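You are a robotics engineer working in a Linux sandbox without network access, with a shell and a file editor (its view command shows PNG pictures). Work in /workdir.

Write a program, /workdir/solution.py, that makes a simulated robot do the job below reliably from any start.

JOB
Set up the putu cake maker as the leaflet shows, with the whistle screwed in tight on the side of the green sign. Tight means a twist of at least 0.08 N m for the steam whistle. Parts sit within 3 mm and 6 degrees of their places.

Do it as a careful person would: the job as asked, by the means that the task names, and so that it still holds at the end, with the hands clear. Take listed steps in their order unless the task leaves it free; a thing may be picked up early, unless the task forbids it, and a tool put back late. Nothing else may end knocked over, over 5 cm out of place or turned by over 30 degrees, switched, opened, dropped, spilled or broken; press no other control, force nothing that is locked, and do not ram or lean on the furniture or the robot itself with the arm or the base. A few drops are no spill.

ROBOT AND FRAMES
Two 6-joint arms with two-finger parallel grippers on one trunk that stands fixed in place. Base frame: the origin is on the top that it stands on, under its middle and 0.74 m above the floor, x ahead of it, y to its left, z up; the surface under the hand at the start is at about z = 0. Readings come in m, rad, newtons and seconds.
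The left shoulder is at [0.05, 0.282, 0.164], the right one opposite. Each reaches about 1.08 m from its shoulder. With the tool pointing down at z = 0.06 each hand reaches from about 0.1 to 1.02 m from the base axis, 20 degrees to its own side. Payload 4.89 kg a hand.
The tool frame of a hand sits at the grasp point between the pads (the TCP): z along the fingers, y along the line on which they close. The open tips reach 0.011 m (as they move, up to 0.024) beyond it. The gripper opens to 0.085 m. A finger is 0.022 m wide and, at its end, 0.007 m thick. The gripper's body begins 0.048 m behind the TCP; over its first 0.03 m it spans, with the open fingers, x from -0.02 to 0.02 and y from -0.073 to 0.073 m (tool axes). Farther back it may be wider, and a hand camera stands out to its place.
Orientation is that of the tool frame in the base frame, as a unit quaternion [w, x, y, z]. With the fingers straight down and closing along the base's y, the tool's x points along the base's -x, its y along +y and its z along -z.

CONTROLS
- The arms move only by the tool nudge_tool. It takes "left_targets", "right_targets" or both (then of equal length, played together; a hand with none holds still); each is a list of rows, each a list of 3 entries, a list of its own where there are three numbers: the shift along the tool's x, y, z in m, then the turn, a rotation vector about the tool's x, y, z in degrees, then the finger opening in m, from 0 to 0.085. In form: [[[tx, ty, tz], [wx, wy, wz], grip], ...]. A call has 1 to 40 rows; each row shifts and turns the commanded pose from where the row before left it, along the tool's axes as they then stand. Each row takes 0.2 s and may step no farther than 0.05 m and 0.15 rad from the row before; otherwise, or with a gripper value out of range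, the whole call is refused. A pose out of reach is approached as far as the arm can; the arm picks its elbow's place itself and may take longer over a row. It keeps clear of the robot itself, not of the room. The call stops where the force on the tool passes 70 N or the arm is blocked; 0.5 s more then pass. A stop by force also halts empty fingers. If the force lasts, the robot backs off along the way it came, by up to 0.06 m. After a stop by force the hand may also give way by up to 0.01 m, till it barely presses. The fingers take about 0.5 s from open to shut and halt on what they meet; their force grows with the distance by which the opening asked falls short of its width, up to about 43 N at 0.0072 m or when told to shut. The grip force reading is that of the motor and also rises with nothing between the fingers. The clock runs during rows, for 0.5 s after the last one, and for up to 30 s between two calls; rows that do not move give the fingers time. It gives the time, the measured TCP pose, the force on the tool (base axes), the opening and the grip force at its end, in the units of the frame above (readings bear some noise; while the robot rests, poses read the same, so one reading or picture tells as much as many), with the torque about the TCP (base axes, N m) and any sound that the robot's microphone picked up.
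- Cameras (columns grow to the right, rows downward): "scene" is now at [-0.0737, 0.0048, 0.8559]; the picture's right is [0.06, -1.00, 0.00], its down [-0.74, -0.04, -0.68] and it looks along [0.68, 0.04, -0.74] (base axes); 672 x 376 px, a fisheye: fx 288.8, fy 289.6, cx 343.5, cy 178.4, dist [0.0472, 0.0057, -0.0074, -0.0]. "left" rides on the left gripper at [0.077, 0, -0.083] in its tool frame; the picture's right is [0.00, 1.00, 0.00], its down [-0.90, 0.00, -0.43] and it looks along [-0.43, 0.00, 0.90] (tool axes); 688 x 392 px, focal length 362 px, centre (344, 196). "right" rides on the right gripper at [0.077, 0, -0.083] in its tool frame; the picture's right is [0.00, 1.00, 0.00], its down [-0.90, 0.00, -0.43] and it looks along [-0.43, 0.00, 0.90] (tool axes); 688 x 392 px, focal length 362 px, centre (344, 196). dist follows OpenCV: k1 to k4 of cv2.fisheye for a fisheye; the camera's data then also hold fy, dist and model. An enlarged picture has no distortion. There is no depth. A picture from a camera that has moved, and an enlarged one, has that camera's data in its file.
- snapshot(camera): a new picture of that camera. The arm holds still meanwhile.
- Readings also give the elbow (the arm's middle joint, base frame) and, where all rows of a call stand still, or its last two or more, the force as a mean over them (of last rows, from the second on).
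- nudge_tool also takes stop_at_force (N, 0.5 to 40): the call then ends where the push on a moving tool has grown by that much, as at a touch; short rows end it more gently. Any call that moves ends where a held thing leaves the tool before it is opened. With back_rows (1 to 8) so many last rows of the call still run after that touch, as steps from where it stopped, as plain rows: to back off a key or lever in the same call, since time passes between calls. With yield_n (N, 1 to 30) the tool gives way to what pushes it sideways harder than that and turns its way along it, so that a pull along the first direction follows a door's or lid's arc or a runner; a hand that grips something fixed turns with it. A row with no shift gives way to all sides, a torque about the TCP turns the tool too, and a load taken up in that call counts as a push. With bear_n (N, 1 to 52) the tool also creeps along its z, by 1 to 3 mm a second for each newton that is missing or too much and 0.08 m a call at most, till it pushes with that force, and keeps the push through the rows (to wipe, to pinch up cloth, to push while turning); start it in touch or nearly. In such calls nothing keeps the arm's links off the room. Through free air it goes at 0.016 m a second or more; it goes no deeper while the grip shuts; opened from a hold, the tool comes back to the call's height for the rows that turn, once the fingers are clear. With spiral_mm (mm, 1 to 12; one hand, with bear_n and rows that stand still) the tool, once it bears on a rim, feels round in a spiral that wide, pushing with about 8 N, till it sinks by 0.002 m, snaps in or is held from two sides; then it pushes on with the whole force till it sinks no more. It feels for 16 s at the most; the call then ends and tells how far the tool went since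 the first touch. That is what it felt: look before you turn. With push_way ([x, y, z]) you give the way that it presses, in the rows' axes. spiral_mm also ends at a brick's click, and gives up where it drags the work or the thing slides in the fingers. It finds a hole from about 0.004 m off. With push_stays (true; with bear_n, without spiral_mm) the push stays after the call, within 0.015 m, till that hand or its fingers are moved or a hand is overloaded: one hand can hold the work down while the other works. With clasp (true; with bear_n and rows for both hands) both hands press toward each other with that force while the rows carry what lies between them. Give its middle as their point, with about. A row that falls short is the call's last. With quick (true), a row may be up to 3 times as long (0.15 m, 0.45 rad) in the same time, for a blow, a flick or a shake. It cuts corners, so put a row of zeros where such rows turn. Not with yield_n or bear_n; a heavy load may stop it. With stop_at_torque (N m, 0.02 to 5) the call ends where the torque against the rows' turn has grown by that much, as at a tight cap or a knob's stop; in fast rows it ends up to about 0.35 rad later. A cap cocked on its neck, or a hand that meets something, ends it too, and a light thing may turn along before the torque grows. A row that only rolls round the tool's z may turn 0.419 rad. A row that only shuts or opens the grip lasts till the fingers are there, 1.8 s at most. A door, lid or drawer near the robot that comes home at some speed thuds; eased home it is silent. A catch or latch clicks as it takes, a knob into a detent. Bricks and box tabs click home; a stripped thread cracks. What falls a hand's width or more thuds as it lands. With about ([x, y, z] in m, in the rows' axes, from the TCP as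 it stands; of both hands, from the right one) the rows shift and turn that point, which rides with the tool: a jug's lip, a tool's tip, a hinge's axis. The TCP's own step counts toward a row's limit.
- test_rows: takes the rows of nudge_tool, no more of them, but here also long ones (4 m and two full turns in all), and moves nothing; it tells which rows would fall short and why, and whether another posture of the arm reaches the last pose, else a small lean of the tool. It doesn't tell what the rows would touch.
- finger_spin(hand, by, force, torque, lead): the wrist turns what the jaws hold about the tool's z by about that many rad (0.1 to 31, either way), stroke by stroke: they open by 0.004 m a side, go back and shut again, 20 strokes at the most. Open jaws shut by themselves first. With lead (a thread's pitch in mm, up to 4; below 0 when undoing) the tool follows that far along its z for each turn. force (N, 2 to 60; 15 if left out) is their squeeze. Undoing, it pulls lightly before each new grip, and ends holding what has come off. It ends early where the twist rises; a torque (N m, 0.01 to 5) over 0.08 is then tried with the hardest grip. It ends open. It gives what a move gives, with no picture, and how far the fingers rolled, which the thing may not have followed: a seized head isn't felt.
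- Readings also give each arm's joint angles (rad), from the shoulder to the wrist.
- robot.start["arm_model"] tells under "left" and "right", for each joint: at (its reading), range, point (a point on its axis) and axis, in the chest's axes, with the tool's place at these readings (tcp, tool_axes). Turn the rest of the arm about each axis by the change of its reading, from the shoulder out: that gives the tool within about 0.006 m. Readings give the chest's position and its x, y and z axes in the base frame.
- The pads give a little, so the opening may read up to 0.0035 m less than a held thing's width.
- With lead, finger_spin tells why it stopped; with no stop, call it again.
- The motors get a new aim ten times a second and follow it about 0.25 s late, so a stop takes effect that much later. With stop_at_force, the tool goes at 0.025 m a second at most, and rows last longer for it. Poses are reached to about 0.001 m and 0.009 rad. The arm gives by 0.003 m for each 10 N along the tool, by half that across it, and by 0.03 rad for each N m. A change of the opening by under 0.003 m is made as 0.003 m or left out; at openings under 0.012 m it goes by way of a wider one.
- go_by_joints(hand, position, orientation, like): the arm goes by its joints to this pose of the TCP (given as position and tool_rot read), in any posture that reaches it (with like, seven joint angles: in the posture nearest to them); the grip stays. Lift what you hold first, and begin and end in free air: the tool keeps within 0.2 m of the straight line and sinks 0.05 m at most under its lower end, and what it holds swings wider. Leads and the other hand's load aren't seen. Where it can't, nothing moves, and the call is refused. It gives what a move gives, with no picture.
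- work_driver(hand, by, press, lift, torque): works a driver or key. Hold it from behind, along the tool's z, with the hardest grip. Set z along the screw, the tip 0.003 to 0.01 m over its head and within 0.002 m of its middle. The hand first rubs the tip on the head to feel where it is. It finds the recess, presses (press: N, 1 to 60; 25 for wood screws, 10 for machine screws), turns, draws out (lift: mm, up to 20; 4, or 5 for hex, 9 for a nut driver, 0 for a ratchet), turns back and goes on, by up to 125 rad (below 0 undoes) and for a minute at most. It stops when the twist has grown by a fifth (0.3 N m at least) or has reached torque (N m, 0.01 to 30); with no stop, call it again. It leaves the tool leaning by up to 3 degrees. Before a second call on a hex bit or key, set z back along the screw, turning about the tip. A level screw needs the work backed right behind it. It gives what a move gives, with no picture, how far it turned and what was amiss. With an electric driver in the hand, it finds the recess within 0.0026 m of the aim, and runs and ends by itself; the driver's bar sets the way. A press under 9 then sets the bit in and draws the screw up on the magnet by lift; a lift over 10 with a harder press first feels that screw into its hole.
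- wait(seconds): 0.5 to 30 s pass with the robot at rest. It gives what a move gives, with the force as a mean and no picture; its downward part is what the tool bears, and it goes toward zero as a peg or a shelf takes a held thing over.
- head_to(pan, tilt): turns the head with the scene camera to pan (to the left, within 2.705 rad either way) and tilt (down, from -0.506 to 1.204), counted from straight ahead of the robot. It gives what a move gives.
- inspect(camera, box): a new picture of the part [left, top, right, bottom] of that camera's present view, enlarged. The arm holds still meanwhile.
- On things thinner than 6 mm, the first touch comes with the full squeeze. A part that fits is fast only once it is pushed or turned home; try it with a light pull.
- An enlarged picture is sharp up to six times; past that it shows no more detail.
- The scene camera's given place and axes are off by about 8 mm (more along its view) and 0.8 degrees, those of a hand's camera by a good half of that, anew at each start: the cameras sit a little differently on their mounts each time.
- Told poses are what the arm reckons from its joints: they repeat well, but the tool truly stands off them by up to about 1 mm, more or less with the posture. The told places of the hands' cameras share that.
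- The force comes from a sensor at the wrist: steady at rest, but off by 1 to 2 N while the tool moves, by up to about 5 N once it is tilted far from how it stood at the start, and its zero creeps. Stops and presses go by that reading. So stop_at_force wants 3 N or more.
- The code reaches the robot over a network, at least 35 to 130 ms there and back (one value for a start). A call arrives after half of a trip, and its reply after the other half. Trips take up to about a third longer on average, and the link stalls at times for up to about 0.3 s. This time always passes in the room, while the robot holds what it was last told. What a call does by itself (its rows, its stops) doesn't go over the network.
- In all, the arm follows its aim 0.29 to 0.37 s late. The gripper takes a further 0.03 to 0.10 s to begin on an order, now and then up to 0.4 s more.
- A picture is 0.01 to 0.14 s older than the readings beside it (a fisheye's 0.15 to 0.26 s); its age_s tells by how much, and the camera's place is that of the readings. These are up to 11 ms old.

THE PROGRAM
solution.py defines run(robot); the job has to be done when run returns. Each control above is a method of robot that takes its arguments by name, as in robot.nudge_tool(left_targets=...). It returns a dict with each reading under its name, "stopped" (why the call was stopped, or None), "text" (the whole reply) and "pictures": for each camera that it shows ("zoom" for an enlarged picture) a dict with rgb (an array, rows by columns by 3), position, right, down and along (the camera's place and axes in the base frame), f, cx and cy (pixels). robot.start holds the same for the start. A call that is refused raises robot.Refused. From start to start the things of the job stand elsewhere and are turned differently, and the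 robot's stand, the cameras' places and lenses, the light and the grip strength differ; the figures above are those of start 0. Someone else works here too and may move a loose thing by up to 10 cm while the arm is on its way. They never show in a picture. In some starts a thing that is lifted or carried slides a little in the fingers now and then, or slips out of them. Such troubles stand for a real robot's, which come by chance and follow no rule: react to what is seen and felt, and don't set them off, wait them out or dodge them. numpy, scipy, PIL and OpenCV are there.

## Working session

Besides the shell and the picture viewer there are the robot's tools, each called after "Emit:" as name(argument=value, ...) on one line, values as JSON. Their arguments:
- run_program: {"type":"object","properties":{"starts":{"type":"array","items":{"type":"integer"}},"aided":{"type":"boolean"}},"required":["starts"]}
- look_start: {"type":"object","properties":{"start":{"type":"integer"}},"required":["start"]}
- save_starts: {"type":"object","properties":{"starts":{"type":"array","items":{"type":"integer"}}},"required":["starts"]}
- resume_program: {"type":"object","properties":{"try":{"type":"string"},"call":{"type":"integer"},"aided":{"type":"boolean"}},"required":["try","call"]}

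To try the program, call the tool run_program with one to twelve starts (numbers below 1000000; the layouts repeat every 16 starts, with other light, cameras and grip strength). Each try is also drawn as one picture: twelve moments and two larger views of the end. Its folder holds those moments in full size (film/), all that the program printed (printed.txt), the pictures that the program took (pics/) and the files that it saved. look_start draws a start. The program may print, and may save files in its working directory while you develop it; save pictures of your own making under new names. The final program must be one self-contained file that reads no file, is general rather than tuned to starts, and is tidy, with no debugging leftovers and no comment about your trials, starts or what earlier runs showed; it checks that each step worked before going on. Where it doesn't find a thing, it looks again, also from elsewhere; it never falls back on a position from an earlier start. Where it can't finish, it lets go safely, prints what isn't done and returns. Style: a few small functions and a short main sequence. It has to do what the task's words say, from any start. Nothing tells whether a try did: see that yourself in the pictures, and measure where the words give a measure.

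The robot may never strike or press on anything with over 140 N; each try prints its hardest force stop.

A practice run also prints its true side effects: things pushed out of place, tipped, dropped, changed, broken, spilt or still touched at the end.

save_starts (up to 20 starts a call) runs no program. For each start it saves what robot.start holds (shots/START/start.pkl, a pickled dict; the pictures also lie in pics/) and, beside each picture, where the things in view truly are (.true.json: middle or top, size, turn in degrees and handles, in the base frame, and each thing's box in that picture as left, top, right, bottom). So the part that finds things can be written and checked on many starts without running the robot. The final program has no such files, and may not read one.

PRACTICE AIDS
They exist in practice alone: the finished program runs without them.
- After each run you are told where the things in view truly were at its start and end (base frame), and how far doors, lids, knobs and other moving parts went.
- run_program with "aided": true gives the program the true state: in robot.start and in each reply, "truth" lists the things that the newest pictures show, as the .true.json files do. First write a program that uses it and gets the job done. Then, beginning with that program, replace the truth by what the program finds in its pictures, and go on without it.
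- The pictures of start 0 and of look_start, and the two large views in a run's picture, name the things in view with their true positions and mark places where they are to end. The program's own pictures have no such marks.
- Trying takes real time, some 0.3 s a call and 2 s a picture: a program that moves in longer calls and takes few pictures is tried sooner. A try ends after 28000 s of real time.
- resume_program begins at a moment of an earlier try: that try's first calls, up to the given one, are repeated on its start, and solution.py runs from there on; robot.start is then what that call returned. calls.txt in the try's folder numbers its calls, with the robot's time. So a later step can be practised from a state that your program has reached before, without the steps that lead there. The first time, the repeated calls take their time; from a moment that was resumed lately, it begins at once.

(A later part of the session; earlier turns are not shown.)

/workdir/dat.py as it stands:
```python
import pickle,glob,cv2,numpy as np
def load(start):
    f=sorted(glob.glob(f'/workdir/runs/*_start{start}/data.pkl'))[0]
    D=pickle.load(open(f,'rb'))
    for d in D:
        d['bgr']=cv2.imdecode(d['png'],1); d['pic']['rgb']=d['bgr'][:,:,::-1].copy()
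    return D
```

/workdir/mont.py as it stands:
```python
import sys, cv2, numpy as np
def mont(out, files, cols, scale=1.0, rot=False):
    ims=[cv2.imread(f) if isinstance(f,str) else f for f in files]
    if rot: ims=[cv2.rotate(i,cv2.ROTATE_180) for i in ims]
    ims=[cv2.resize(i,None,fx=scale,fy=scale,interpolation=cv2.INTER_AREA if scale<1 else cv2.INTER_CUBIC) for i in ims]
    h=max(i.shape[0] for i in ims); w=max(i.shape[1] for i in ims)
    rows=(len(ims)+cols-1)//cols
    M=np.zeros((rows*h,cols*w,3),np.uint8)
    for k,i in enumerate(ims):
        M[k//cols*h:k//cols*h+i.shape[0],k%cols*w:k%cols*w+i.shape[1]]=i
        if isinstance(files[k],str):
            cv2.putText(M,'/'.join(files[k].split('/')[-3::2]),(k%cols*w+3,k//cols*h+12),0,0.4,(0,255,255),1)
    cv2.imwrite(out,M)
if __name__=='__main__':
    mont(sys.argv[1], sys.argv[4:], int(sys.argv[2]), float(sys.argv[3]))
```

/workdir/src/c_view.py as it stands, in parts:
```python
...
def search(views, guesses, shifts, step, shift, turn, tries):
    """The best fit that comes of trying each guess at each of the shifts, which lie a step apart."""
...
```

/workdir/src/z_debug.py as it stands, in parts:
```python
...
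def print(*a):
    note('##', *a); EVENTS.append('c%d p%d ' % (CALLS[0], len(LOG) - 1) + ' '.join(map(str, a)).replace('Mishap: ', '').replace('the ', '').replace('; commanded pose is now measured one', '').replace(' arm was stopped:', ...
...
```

```bash
cd /workdir; ls; cat dev.py; cat t38.py; cat kin.py
```

```text
ba.pkl
ba0.pkl
ba1.pkl
body.py
body_survey.py
build.sh
cams.pkl
cams2.pkl
dat.py
dev.py
draw.py
e1.py
e2.py
e3.py
e4.py
e5.py
ed.py
explib.py
fdat.py
hd.py
held.pkl
k0.txt
k1.txt
kin.py
large.pkl
meas.pkl
mk.pkl
mont.py
old
pics
prof
runs
shots
sits.pkl
sl.py
sl2.py
solution.py
src
start0
t1.py
t10.py
t11.py
t12.py
t13.py
t14.py
t15.py
t16.py
t17.py
t18.py
t19.py
t2.py
t20.py
t21.py
t22.py
t23.py
t24.py
t25.py
t26.py
t27.pkl
t27.py
t28.py
t29.py
t3.py
t30.py
t31.py
t32.py
t33.py
t34.py
t35.py
t36.py
t37.py
t38.py
t4.py
t5.py
t6.py
t7.py
t8.py
t9.py
tm.pkl
v
wh.pkl
import glob,pickle,time
for _f in sorted(glob.glob('/workdir/src/[a-y]*.py')): exec(compile(open(_f).read(),_f,'exec'))
from dat import load
from mont import mont
exec(open('/workdir/draw.py').read())
MOUNT0=np.eye(4); _a=unit([-0.431,0,0.902]); MOUNT0[:3,:3]=np.c_[Y,np.cross(_a,Y),_a]; MOUNT0[:3,3]=[0.077,0,-0.083]
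def told(p): return pose(p['position'],turn_of(np.c_[p['right'],p['down'],p['along']]))
BA=pickle.load(open('/workdir/ba.pkl','rb')); TM=pickle.load(open('/workdir/tm.pkl','rb'))
class Fake:
    Refused=RuntimeError
    def __init__(s,start): s.start=pickle.load(open(f'/workdir/shots/{start}/start.pkl','rb'))
FAKE=Fake(0)
def dview(s,d):
    a=Arm(FAKE,d['side']); a.tool=told(d['pic'])@inverse(TM[s,d['side']]); a.width=d['w']; p=d['pic']
    covers=[Thing(Shape("fingers",a.body(a.tool)[0].shape.solids[:6]),a.tool)]+a.body(a.tool)[1:]
    return View(p['rgb'],a.tool@MOUNT0@BA[s,d['side']],p['f'],(p['cx']-.5,p['cy']-.5),covers)
def truthpose(t):
    if 'lid' in t['name']: return Thing(LID,pose(np.array(t['centre'])-[0,0,0.0045],Z*t['yaw']*DEG))
    if t['name']=='putu boiler': return Thing(BOILER,pose(np.array(t['centre'])+[0,0,0.0375],Z*t['yaw']*DEG))
    if 'board' in t['name']: return Thing(BOARD,pose(np.array(t['centre'])*[1,1,0],Z*t['yaw']*DEG))
    if 'leaflet' in t['name']: return Thing(LEAFLET,pose(np.array(t['centre'])*[1,1,0],Z*t['yaw']*DEG))
    for s in PARTS:
        if s.name in t['name']: return Thing(s,pose(np.array(t['centre'])-s.middle))
SH={s.name:s for s in (LID,BOILER,BOARD,LEAFLET)+PARTS}
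def unpack(p): return Thing(assembled([Seat(SH[n],pl,0,0,None,None) for n,pl in p[3]]) if p[0]=='maker' else SH[p[0]],p[1],p[2])
def logview(e):
    a=Arm(FAKE,e['side']); a.tool=e['tool']; a.width=e['width']; a.load=unpack(e['load']) if e['load'] else None
    o=Arm(FAKE,'left' if e['side']=='right' else 'right'); o.tool,o.width=e['other']
    whole,*rest=a.body(a.tool)
    covers=[Thing(Shape("fingers",whole.shape.solids[:6]),a.tool)]+rest+o.body(o.tool)
    return View(cv2.imdecode(e['png'],1)[:,:,::-1].copy(),e['camera'],e['f'],e['centre'],covers)
def getlog(run): return pickle.load(open(glob.glob(f'/workdir/runs/{run}*/log.pkl')[0],'rb'))
# dataset of whistle views with good poses
from dev import *
D=[]
for f in sorted(glob.glob('runs/028_*')+glob.glob('runs/03[01]_*')):
    L=pickle.load(open(f+'/log.pkl','rb')); lying=[]
    for p,e in enumerate(L):
        u=[t for t in e['truth'] or [] if 'whistle' in t['name']]
        if not u: continue
        u=u[0]; c=np.array(u['centre'])
        fits=[unpack(q) for q in e['fits'] if q[0]=='whistle']; fits=[w for w in fits if norm((w.middle-c)[:2])<7*MM and w.score>.22 and abs(angle(w.axis,Z)/DEG-u['tilt'])<9]
        if u['tilt']>45 and not e['load']:
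            lying.append((p,e,c,fits))
        elif fits: D.append(('held' if e['load'] else 'standing',f[5:],p,e,fits[-1].pose))
    for p,e,c,_ in lying:
        same=[w for _,_,c2,fs in lying if norm(c2-c)<1.5*MM for w in fs]
        if not same or e['about'] is None or norm((e['about']-c)[:2])>0.045: continue
        w=best(same); T=pose(c-0.6*MM*Z,heading(w.axis)*Z)@pose(turn=87*DEG*Y)@pose(-WHISTLE.middle)
        D.append(('lying',f[5:],p,e,T))
pickle.dump(D,open('wh.pkl','wb'))
import collections; print(collections.Counter(d[0] for d in D))
cands=[(3.5,0),(4.5,0),(4.5,1),(4.5,9),(7.5,9),(8,9),(8,9.5),(8,39),(8.5,39),(9.5,40),(9.5,54),(8.5,55),(8,55),(8,57),(6,59),(4,59)]
R={}
for kind,run,p,e,T in D:
    v=logview(e); v.covers=[c for c in v.covers if c.shape is not WHISTLE]; v=v.among([unpack(t) for t in e['things'] if t[0] not in('whistle',)])
    w=Thing(WHISTLE,T)
    if kind=='lying': w=refine([v],w,2*MM,np.array([3,3,.1])*MM,np.array([.003,.003,.05]))
    width=max(1.0,0.3*MM*v.scale(w.middle)); row=[w.score]
    for r in cands+[None]:
        pts,al=(np.concatenate(c) for c in zip(*WHISTLE.solids[0].flanks(w.local(v.eye)))) if r is None and WHISTLE.solids[0].flanks(w.local(v.eye)) else ring(*(r or (1,0)))
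        pts,al=carried(w.pose,pts),al@w.pose[:3,:3].T; ok=~w.hides(v.eye,pts); ok[ok]=v.shows(pts[ok])
        if ok.sum()<2: row.append(np.nan); continue
        off,clear=v.nearest_edges(pts[ok],v.across(pts[ok],al[ok]),width); row.append(np.mean(clear*np.exp(-(off/width)**2/2)))
    R.setdefault(kind,[]).append(row)
for k,r in R.items(): print(k,'score',np.percentile(np.array(r)[:,0],[5,25,50]).round(2),' '.join('%s %.2f'%(c,m) for c,m in zip(cands+['flank'],np.nanmean(np.array(r)[:,1:],0))))
# kinematics-only dry run of the planner on true layouts:  kin.py layout...
import sys
from t2 import *
import dev
G=dev.__dict__
class Kin:
    Refused=RuntimeError
    def __init__(s,start):
        s.start=pickle.load(open(f'/workdir/shots/{start}/start.pkl','rb')); s.r=dict(s.start); s.t=0; s.bench=None; s.calls=0
    def test_rows(s,**k): return {'text':'every row is in reach'}
    def finger_spin(s,**k): return dict(s.r,stopped='torque asked for')
    def nudge_tool(s,**k):
        s.calls+=1
        for side in ('left','right'):
            rows=k.get(side+'_targets')
            if not rows: continue
            w,*xyz=s.r[side+'_tool_rot']; T=pose(s.r[side+'_position'],Rotation.from_quat([*xyz,w]).as_rotvec())
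            for a,b,g in rows:
                assert norm(a)<=0.05 and norm(b)*DEG<=0.15,(a,b)
                T=T@pose(a,np.array(b)*DEG); s.t+=0.2
            x,y,z,w=Rotation.from_matrix(T[:3,:3]).as_quat()
            s.r[side+'_position']=T[:3,3]; s.r[side+'_tool_rot']=[w,x,y,z]; s.r[side+'_grip_width']=g if g>0 else s.gw
            s.t+=0.5
        return dict(s.r,stopped='touch' if k.get('stop_at_force')==4 else None)
def world(s):
    rng=np.random.default_rng(s); out=[]
    for t in truth(s):
        th=truthpose(t)
        if th is None: continue
        if t['tilt']>2:
            if th.shape in PARTS: th.pose=turned(th.pose,level(rng.uniform(0,7))*t['tilt']*DEG,th.middle)
            else:
                c=[turned(th.pose,sg*th.pose[:3,1]*t['tilt']*DEG,th.middle) for sg in (1,-1)]
                th.pose=min(c,key=lambda P:P[0,2]*(-1 if th.shape is LID else 1))
        out.append(th)
    if not any(t.shape is BOARD for t in out): out.append(Thing(BOARD,pose((0.35,-0.128,0),-np.pi/2*Z)))
    if not any(t.shape is LEAFLET for t in out): out.append(Thing(LEAFLET,pose((0.635,0.11,0),-np.pi/2*Z)))
    for sh,n in ((WHISTLE,1),(MOULD,4),(NOZZLE,4),(STRAINER,4)):
        for i in range(n-sum(t.shape is sh for t in out)): out.append(Thing(sh,pose((0.31,-0.44,0.019) if sh is WHISTLE else (0.3+.08*i,-0.52 if sh is MOULD else 0.33,0.012))))
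    return out
def dry(s):
    r=Kin(s); b=Bench(r); WHY[0]=0
    for arm in b.arms:
        arm.move(shifted(arm.tool,(arm.home[2,3]-0.08-arm.tool[2,3])*Z))
    for arm in b.arms: b.park(arm)
    b.things=world(s); b.maker,=b.all(BOILER)
    G['recheck']=lambda *a,**k: True; G['check_load']=lambda *a: None; G['scan']=G['turn_to_sign']=G['measure']=G['sight']=G['look_again']=lambda *a: None; b.picture=lambda *a: None
    def rf(bench,part,choose):
        arm,g=_rf(bench,part,choose); r.gw=g.width
        out.append('%s%s(%d/%d)'%(part.shape.name[0],arm.side[0].upper(),angle(part.axis,Z)/DEG,angle(arm.tool[:3,2],-Z)/DEG)); return arm,g
    def lg(arm,o): out.append('>%d'%(angle(arm.tool[:3,2],-Z)/DEG)); _lg(arm,o)
    def pt(bench,arm,seat):
        if not seat.depth: out.append('REST')
        return _pt(bench,arm,seat)
    G['reach_for']=rf; G['let_go']=lg; G['put']=pt; out=[]; t0=time.time(); G['print']=lambda *a: out.append('['+a[0][8:]+']') if out[-1][1:-1]!=a[0][8:] else None
    G['sits']=lambda *a: True
    try:
        set_up(b)
        for arm in b.arms: b.park(arm)
    except (Trouble,Defeat) as e: out.append('\n   FAILED: %s'%e)
    print(s,' '.join(out).replace(' >','>'),'cpu %.0f sim %.0f'%(time.time()-t0,r.t),flush=True)
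    return b
def why(b,arm,goal):
    other=b.other(arm); obs=b.things+other.body(other.tool); op=max(arm.width,arm.opening)
    def worst(T):
        links,roll=arm.posture(T)
        if links is None or abs(roll)>2.95: return 'reach/roll %.2f'%roll
        bur=arm.burden(T,op,arm.load)
        c=[((t.distance(links.centres)-links.radii).min()*5-.03,'link%d-'%(t.distance(links.centres)-links.radii).argmin()+t.shape.name) for t in obs+[MAST]+bur[1:]]+[(between(a,o),a.shape.name+'-'+o.shape.name) for a in bur for o in obs+[MAST,TABLE]]
        g,n=min(c); return '%s %.1f'%(n,g*1e3)
    gap=partial(clearance,arm,obs,op,arm.load)
    s='\n  from %s %s to %s %s'%(arm.stance(arm.tool).round(2),worst(arm.tool),arm.stance(goal).round(2),worst(goal))
    for route in list(b.routes(arm,goal))[1:10:2]:
        s+='\n    '+' | '.join(worst(min(arm.glide(*leg),key=gap)) for leg in route)
    return s
_tr=Bench.travel; WHY=[0]
def tr(b,arm,goal):
    try: _tr(b,arm,goal)
    except Trouble as e:
        if WHY[0]<1 and 'clear way' in str(e) and arm.side in str(e): WHY[0]+=1; print(why(b,arm,goal))
        raise
Bench.travel=tr
_rf,_lg,_pt=reach_for,let_go,put
if __name__=='__main__':
    for s in map(int,sys.argv[1:]): dry(s)
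```

```bash
cd /workdir && ls runs | tail -12; grep -n -i "strainer" runs/031_start60/log.txt | tail -50
```

```text
030_start41
030_start45
030_start47
030_start48
031_start49
031_start50
031_start51
031_start53
031_start54
031_start56
031_start59
031_start60
278:c460 t928 p136 load strainer [393.9 -48.9  57.1] tilt 1 yaw 105.1 score 0.58 slid [-0.2  0.   0.3] 0.3 deg err [-0.1  1.1 -0.9] (true tilt 0)
280:c466 t936 p136 put strainer REST [20. 60. 12.] [ 0.3  0.7 -0.8]
281:c469 t949 p137 identify [307.  20.  14.] -> strainer [312.8  25.5  22.7] tilt 179 yaw 180.0 score 0.43 err [-0.2  0.5 -0.3] (true tilt 180)
282:c469 t949 p137 recheck True strainer [312.8  25.5  22.7] tilt 179 yaw -179.9 score 0.44 moved [-0.2  0.1 -3.1] 2.8 deg err [-0.2  0.5 -0.3] (true tilt 180)
284:c474 t956 p137 took strainer grip 37.0 -> 37.0
285:c474 t956 p137 put strainer  [44.  0. 14.] None
286:c474 t956 p137 put strainer REST [80. 80. 12.] None
287:c477 t964 p138 load strainer [ 415.3 -110.3   66.5] tilt 76 yaw -13.9 score 0.39 slid [-0.8 -0.7  1.9] 0.5 deg err [ 0.3 -1.3 -0.5] (true tilt 74)
289:c483 t972 p138 put strainer REST [80. 80. 12.] [-0.   0.4 -0.4]
290:c488 t983 p139 recheck True strainer [396.4 -49.   23.3] tilt 0 yaw 105.1 score 0.66 moved [ 1.  -0.7  1. ] 0.3 deg err [ 1.4 -0.   0.3] (true tilt 0)
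292:c493 t990 p139 took strainer grip 26.7 -> 26.7
294:c496 t994 p140 load strainer [207.8  -2.3 159.6] tilt 1 yaw 141.8 score 0.51 slid [-0.3 -0.6 -0. ] 0.7 deg err [0.8 0.7 0.6] (true tilt 1)
296:c502 t1004 p140 put strainer  [44.  0. 14.] [0.5 0.8 5.7]
298:c503 t1004 p141 recheck True strainer [207.5  -1.7 115.3] tilt 1 yaw 141.8 score 0.56 moved [-0.9 -1.3 -5.4] 1.1 deg err [0.5 0.3 0.3] (true tilt 0)
300:c503 t1004 p141 ======== fill strainer
301:c506 t1020 p142 identify [ 416. -100.   12.] -> strainer [ 419.9 -136.9   24.1] tilt 179 yaw -180.0 score 0.48 err [ 0.9 -0.9  1.1] (true tilt 180)
302:c506 t1020 p142 recheck True strainer [ 419.9 -136.9   24.1] tilt 179 yaw -180.0 score 0.48 moved [  4.6 -38.9   5.6] 152.6 deg err [ 0.9 -0.9  1.1] (true tilt 180)
303:c506 t1020 p142 reach_for raised there is no way to grip the strainer
304:c506 t1020 p142 take raised there is no way to grip the strainer
305:c506 t1020 p142 fill raised there is no way to grip the strainer
306:c506 t1020 p142 ## Mishap: there is no way to grip the strainer.
309:c515 t1030 p145 ======== fill strainer
310:c520 t1051 p146 identify [ 420. -144.   13.] -> strainer [ 419.2 -136.6   22.1] tilt 179 yaw 180.0 score 0.43 err [ 0.2 -0.6 -0.9] (true tilt 180)
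311:c520 t1051 p146 recheck True strainer [ 419.2 -136.7   22.1] tilt 178 yaw -179.9 score 0.44 moved [-0.3 -0.  -2. ] 2.0 deg err [ 0.2 -0.7 -0.9] (true tilt 180)
313:c525 t1060 p146 took strainer grip 37.3 -> 37.3
314:c525 t1060 p146 put strainer  [106.   0.  14.] None
315:c525 t1060 p146 put strainer REST [20. 60. 12.] None
316:c528 t1068 p147 load strainer [393.9 -50.2  66.9] tilt 82 yaw -0.8 score 0.43 slid [-0.4 -0.6  1.4] 7.1 deg err [-0.1 -2.2 -1.1] (true tilt 76)
317:c528 t1068 p147 put strainer REST [20. 60. 12.] None
318:c528 t1068 p147 fill raised there is no place for the strainer
319:c528 t1068 p147 ## Mishap: there is no place for the strainer.
320:c539 t1083 p150 identify [ 206. -193.   91.] -> strainer [ 193.9 -157.3  110.7] tilt 41 yaw 112.6 score 0.06 err [ 8.9 -8.3 -4.3] (true tilt 0)
322:c539 t1083 p150 ======== fill strainer
323:c539 t1083 p150 put strainer  [106.   0.  14.] None
324:c539 t1083 p150 put strainer REST [20. 60. 12.] None
325:c539 t1083 p150 put strainer REST [20. 60. 12.] None
326:c539 t1083 p150 fill raised there is no place for the strainer
327:c539 t1083 p150 ## Mishap: there is no place for the strainer.
330:c548 t1094 p153 ======== fill strainer
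331:c548 t1094 p153 put strainer  [106.   0.  14.] None
332:c548 t1094 p153 put strainer REST [20. 60. 12.] None
333:c548 t1094 p153 put strainer REST [20. 60. 12.] None
334:c548 t1094 p153 fill raised there is no place for the strainer
335:c548 t1094 p153 ## Mishap: there is no place for the strainer.
337:c556 t1107 p155 ======== fill strainer
338:c556 t1107 p155 put strainer  [106.   0.  14.] None
339:c556 t1107 p155 put strainer REST [20. 60. 12.] None
340:c556 t1107 p155 put strainer REST [20. 60. 12.] None
341:c556 t1107 p155 fill raised there is no place for the strainer
342:c556 t1107 p155 ## Mishap: there is no place for the strainer.
```

```bash
cd /workdir && grep -h "identify" runs/028_*/log.txt runs/03[01]_*/log.txt | grep -- "-> whistle" | python3 -c "
import sys,re
for l in sys.stdin:
    m=re.search(r'whistle \[(.*?)\] tilt (\d+).*score ([\d.]+) ?(err \[(.*?)\])?',l)
    if int(m[2])>30 and float(m[3])>0.17:
        e=[float(x) for x in (m[5] or '999 0 0').split()]
        print('TRUE ' if abs(e[0])+abs(e[1])<20 else 'false',m[3],m[2],m[1],e)
" | sort -k1,1 -k2,2r; cat t30.py t31.py
```

```text
TRUE  0.55 87  284.4 -117.9   19.1 [-0.6, -0.9, -1.9]
TRUE  0.47 87  485.4 -121.5   17.8 [2.4, 0.5, -3.2]
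TRUE  0.47 89  243.5 -207.    96.6 [0.5, -0.0, -2.4]
TRUE  0.46 90  284.1 -117.1   15.  [-0.9, -0.1, -6.0]
TRUE  0.45 87  295.8 -350.7   19.2 [0.8, 0.3, -1.8]
TRUE  0.44 86  295.4 -350.5   18.8 [0.4, 0.5, -2.2]
TRUE  0.44 89  285.1 -117.3   16.3 [0.1, -0.3, -4.7]
TRUE  0.43 83  295.7 -350.2   19.4 [0.7, 0.8, -1.6]
TRUE  0.43 86  295.8 -350.7   18.9 [0.8, 0.3, -2.1]
TRUE  0.43 86  295.9 -350.6   19.7 [0.9, 0.4, -1.3]
TRUE  0.43 86 422.1 -49.1  18.6 [-0.9, -0.1, -2.4]
TRUE  0.42 85  295.2 -350.1   19.6 [0.2, 0.9, -1.4]
TRUE  0.42 86  295.6 -350.4   19.4 [0.6, 0.6, -1.6]
TRUE  0.42 87   99.  -132.1    3.6 [1.0, -1.1, -5.4]
TRUE  0.41 86  296.  -350.4   20.1 [1.0, 0.6, -0.9]
TRUE  0.41 89 414.5 -70.4  17.9 [0.5, -0.4, -3.1]
TRUE  0.40 84  295.6 -350.6   18.9 [0.6, 0.4, -2.1]
TRUE  0.40 85 411.8 -70.5  15.8 [-2.2, -0.5, -5.2]
TRUE  0.40 86  295.7 -349.6   19.1 [0.7, 1.4, -1.9]
TRUE  0.40 87  295.8 -350.8   20.4 [0.8, 0.2, -0.6]
TRUE  0.40 88 414.7 -70.   16.9 [0.7, -0.0, -4.1]
TRUE  0.39 83  295.7 -349.7   19.3 [0.7, 1.3, -1.7]
TRUE  0.39 85  286.7 -116.6   21.2 [1.7, 0.4, 0.2]
TRUE  0.39 86 424.5 -48.1  18.2 [1.5, 0.9, -2.8]
TRUE  0.39 87  245.  -210.7   22.6 [3.0, 1.3, 1.6]
TRUE  0.39 87  245.1 -210.6   21.5 [3.1, 1.4, 0.5]
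TRUE  0.39 87  245.1 -211.    22.2 [3.1, 1.0, 1.2]
TRUE  0.39 87  245.2 -209.9   21.6 [3.2, 2.1, 0.6]
TRUE  0.39 87  484.4 -122.7   19.6 [1.4, -0.7, -1.4]
TRUE  0.39 88   97.3 -128.7    4.5 [-0.7, 2.3, -4.5]
TRUE  0.38 84  295.6 -350.    18.8 [0.6, 1.0, -2.2]
TRUE  0.38 85  227.3 -174.    96.7 [0.3, -0.0, -2.3]
TRUE  0.38 85  295.6 -350.2   18.9 [0.6, 0.8, -2.1]
TRUE  0.38 86  228.1 -173.4   97.3 [1.1, 0.6, -1.7]
TRUE  0.38 86 415.9 -48.6  18.5 [-0.1, 0.4, -2.5]
TRUE  0.38 87  242.1 -233.    96.6 [1.1, 0.0, -2.4]
TRUE  0.38 87  245.3 -210.4   22.3 [3.3, 1.6, 1.3]
TRUE  0.38 88  244.7 -209.3   21.2 [2.7, 2.7, 0.2]
TRUE  0.37 82  285.9 -115.1   19.8 [0.9, 1.9, -1.2]
TRUE  0.37 86  228.1 -173.7   96.6 [1.1, 0.3, -2.4]
TRUE  0.37 87  228.2 -174.3   93.1 [1.2, -0.3, -5.9]
TRUE  0.37 87  244.7 -211.5   17.2 [2.7, 0.5, -3.8]
TRUE  0.37 87  245.6 -210.5   21.5 [3.6, 1.5, 0.5]
TRUE  0.37 89  284.7 -116.9   16.7 [-0.3, 0.1, -4.3]
TRUE  0.36 84  242.2 -232.5   99.5 [1.2, 0.5, 0.5]
TRUE  0.36 85  286.8 -116.7   20.8 [1.8, 0.3, -0.2]
TRUE  0.36 86  243.3 -211.6   18.3 [1.3, 0.4, -2.7]
TRUE  0.36 86  284.7 -114.1   22.9 [-0.3, 2.9, 1.9]
TRUE  0.36 88 441.2 -69.4   9.6 [5.2, 1.6, -11.4]
TRUE  0.35 84  295.8 -350.    18.7 [0.8, 1.0, -2.3]
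TRUE  0.34 85  226.1 -172.4   92.3 [-0.9, 1.6, -6.7]
TRUE  0.34 86  284.7 -114.    22.4 [-0.3, 3.0, 1.4]
TRUE  0.34 87   97.4 -128.9    4.  [-0.6, 2.1, -5.0]
TRUE  0.34 87  243.  -210.2   20.5 [1.0, 1.8, -0.5]
TRUE  0.34 87  264.2 -303.1   18.4 [0.2, -0.1, -2.6]
TRUE  0.34 88 416.1 -69.8  16.7 [2.1, 0.2, -4.3]
TRUE  0.34 90 436.3 -71.4  12.2 [0.3, -0.4, -8.8]
TRUE  0.33 83  286.3 -117.    19.9 [1.3, -0.0, -1.1]
TRUE  0.33 87   97.5 -128.9    6.8 [-0.5, 2.1, -2.2]
TRUE  0.33 87  286.4 -117.7   13.2 [1.4, -0.7, -7.8]
TRUE  0.33 89  284.8 -115.1   22.1 [-0.2, 1.9, 1.1]
TRUE  0.33 89 436.1 -71.3   9.7 [0.1, -0.3, -11.3]
TRUE  0.32 87  263.8 -302.9   17.7 [-0.2, 0.1, -3.3]
TRUE  0.32 88  285.7 -117.6   11.3 [0.7, -0.6, -9.7]
TRUE  0.31 82   95.8 -128.9    4.8 [-2.2, 2.1, -4.2]
TRUE  0.31 87   98.1 -131.7   -0.4 [0.1, -0.7, -9.4]
TRUE  0.31 87  286.3 -118.    20.2 [1.3, -1.0, -0.8]
TRUE  0.31 94  101.  -126.7   20.4 [3.0, 4.3, 11.4]
TRUE  0.30 83  285.3 -115.7   20.4 [0.3, 1.3, -0.6]
TRUE  0.30 83 435.7 -72.    9.7 [-0.3, -1.0, -11.3]
TRUE  0.29 84   97.2 -130.2    4.5 [-0.8, 0.8, -4.5]
TRUE  0.29 85  265.7 -301.3   16.8 [1.7, 1.7, -4.2]
TRUE  0.29 87  243.1 -211.6   17.2 [1.1, 0.4, -3.8]
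TRUE  0.29 87  243.3 -211.3   13.8 [1.3, 0.7, -7.2]
TRUE  0.29 88 423.8 -49.2  19.8 [0.8, -0.2, -1.2]
TRUE  0.29 88 436.1 -71.3  21.9 [0.1, -0.3, 0.9]
TRUE  0.29 89  285.8 -117.6   15.9 [0.8, -0.6, -5.1]
TRUE  0.28 84  266.2 -298.4    7.  [2.2, 4.6, -14.0]
TRUE  0.28 87 423.9 -44.6  22.2 [0.9, 4.4, 1.2]
TRUE  0.27 86  266.  -300.9   15.5 [2.0, 2.1, -5.5]
TRUE  0.27 86 413.8 -69.4  20.7 [-0.2, 0.6, -0.3]
TRUE  0.24 85  265.1 -301.4   16.4 [1.1, 1.6, -4.6]
TRUE  0.24 87  244.  -210.5   15.9 [2.0, 1.5, -5.1]
TRUE  0.23 88  263.9 -302.5   22.5 [-0.1, 0.5, 1.5]
TRUE  0.23 88 436.2 -70.7  20.9 [0.2, 0.3, -0.1]
false 0.32 86 231.6 164.8  21.8 [133.6, 295.8, 12.8]
false 0.31 102 231.8  64.5  22.1 [-32.2, 367.5, 1.1]
false 0.31 102 232.3 165.2  23.  [41.3, 203.2, -88.0]
false 0.31 77 438.9  63.9  22.2 [154.9, 519.9, -26.8]
false 0.27 75 434.7 184.9  22.1 [243.7, 222.9, -88.9]
false 0.27 82 232.  163.4  21.6 [134.0, 294.4, 12.6]
false 0.26 86 439.5  63.1  22.3 [155.5, 519.1, -26.7]
false 0.22 84 232.3 165.3  21.8 [134.3, 296.3, 12.8]
false 0.21 85 232.5 165.2  22.  [134.5, 296.2, 13.0]
false 0.20 76 232.7 162.7  22.2 [134.7, 293.7, 13.2]
false 0.19 83 -80.4  71.9  22.1 [-178.4, 202.9, 13.1]
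false 0.19 87 239.3  49.3  22.7 [-3.7, 256.3, -76.3]
false 0.18 83 -79.8  72.4  21.9 [-379.8, 427.4, -27.1]
from kin import *
e=pickle.load(open('runs/028_start13/log.pkl','rb'))[-1]
r=Kin(13); b=Bench(r); b.things=[unpack(p) for p in e['things']]; b.maker=[t for t in b.things if t.shape.name=='maker'][0]
w,=b.all(WHISTLE); print(w.middle.round(3),w.axis.round(2),w.score,sorted((round(between(w,t,.1)*1e3),t.shape.name) for t in b.without(w)+[MAST])[:3])
seat=seats_on(b.maker)[0]
for tgt in chain([seat],resting_places(b,w)):
    t0=time.time(); g=Planner(b,w).grasp(w,tgt); print(tgt.place.round(3),g and (g[0].side,angle((w.pose@g[1].pose)[:3,2],-Z)/DEG),'%.1f s'%(time.time()-t0))
w.pose=shifted(w.pose,(0.0095-w.middle[2])*Z)
for tgt in chain([seat],resting_places(b,w)):
    t0=time.time(); g=Planner(b,w).grasp(w,tgt); print(tgt.place.round(3),g and (g[0].side,angle((w.pose@g[1].pose)[:3,2],-Z)/DEG),'%.1f s'%(time.time()-t0))
P=Planner(b,w); out=[]
for g in grasps(WHISTLE):
    T=w.pose@g.pose
    if angle(T[:3,2],-Z)<64*DEG:
        for a in b.arms:
            links,roll=a.posture(T)
            if links is None: continue
            c=[((t.distance(links.centres)-links.radii).min()*20-.12,'link-'+t.shape.name) for t in P.obstacles[a]+[MAST]]+[(between(a.burden(T,.033)[0],o),'hand-'+o.shape.name) for o in P.obstacles[a]+[MAST,TABLE]]
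            out.append((round(min(c)[0]*1e3,1),min(c)[1],a.side,round(angle(T[:3,2],-Z)/DEG),round(roll,1)))
print(sorted(out)[::-1][:8])
print([ (t.shape.name,t.middle.round(3),round(t.score,2)) for t in b.all(STRAINER,MOULD)])
from dev import *
L=pickle.load(open('runs/028_start13/log.pkl','rb'))
true=np.array([.098,-.131,.009])
for i in (40,41,42,44,78,86,89):
    e=L[i]; v=logview(e); th=[unpack(p) for p in e['things'] if p[0]!='whistle']
    if e['about'] is None or norm((e['about']-true)[:2])>.06: continue
    place=v.on_level(v.pixels(e['about']),.013); t0=time.time()
    f=identify(v.besides(th),place); print(i,f.shape.name,'%.2f'%f.score,((f.middle-true)*1e3).round(1),f.axis.round(2),'%.1f s'%(time.time()-t0))
```

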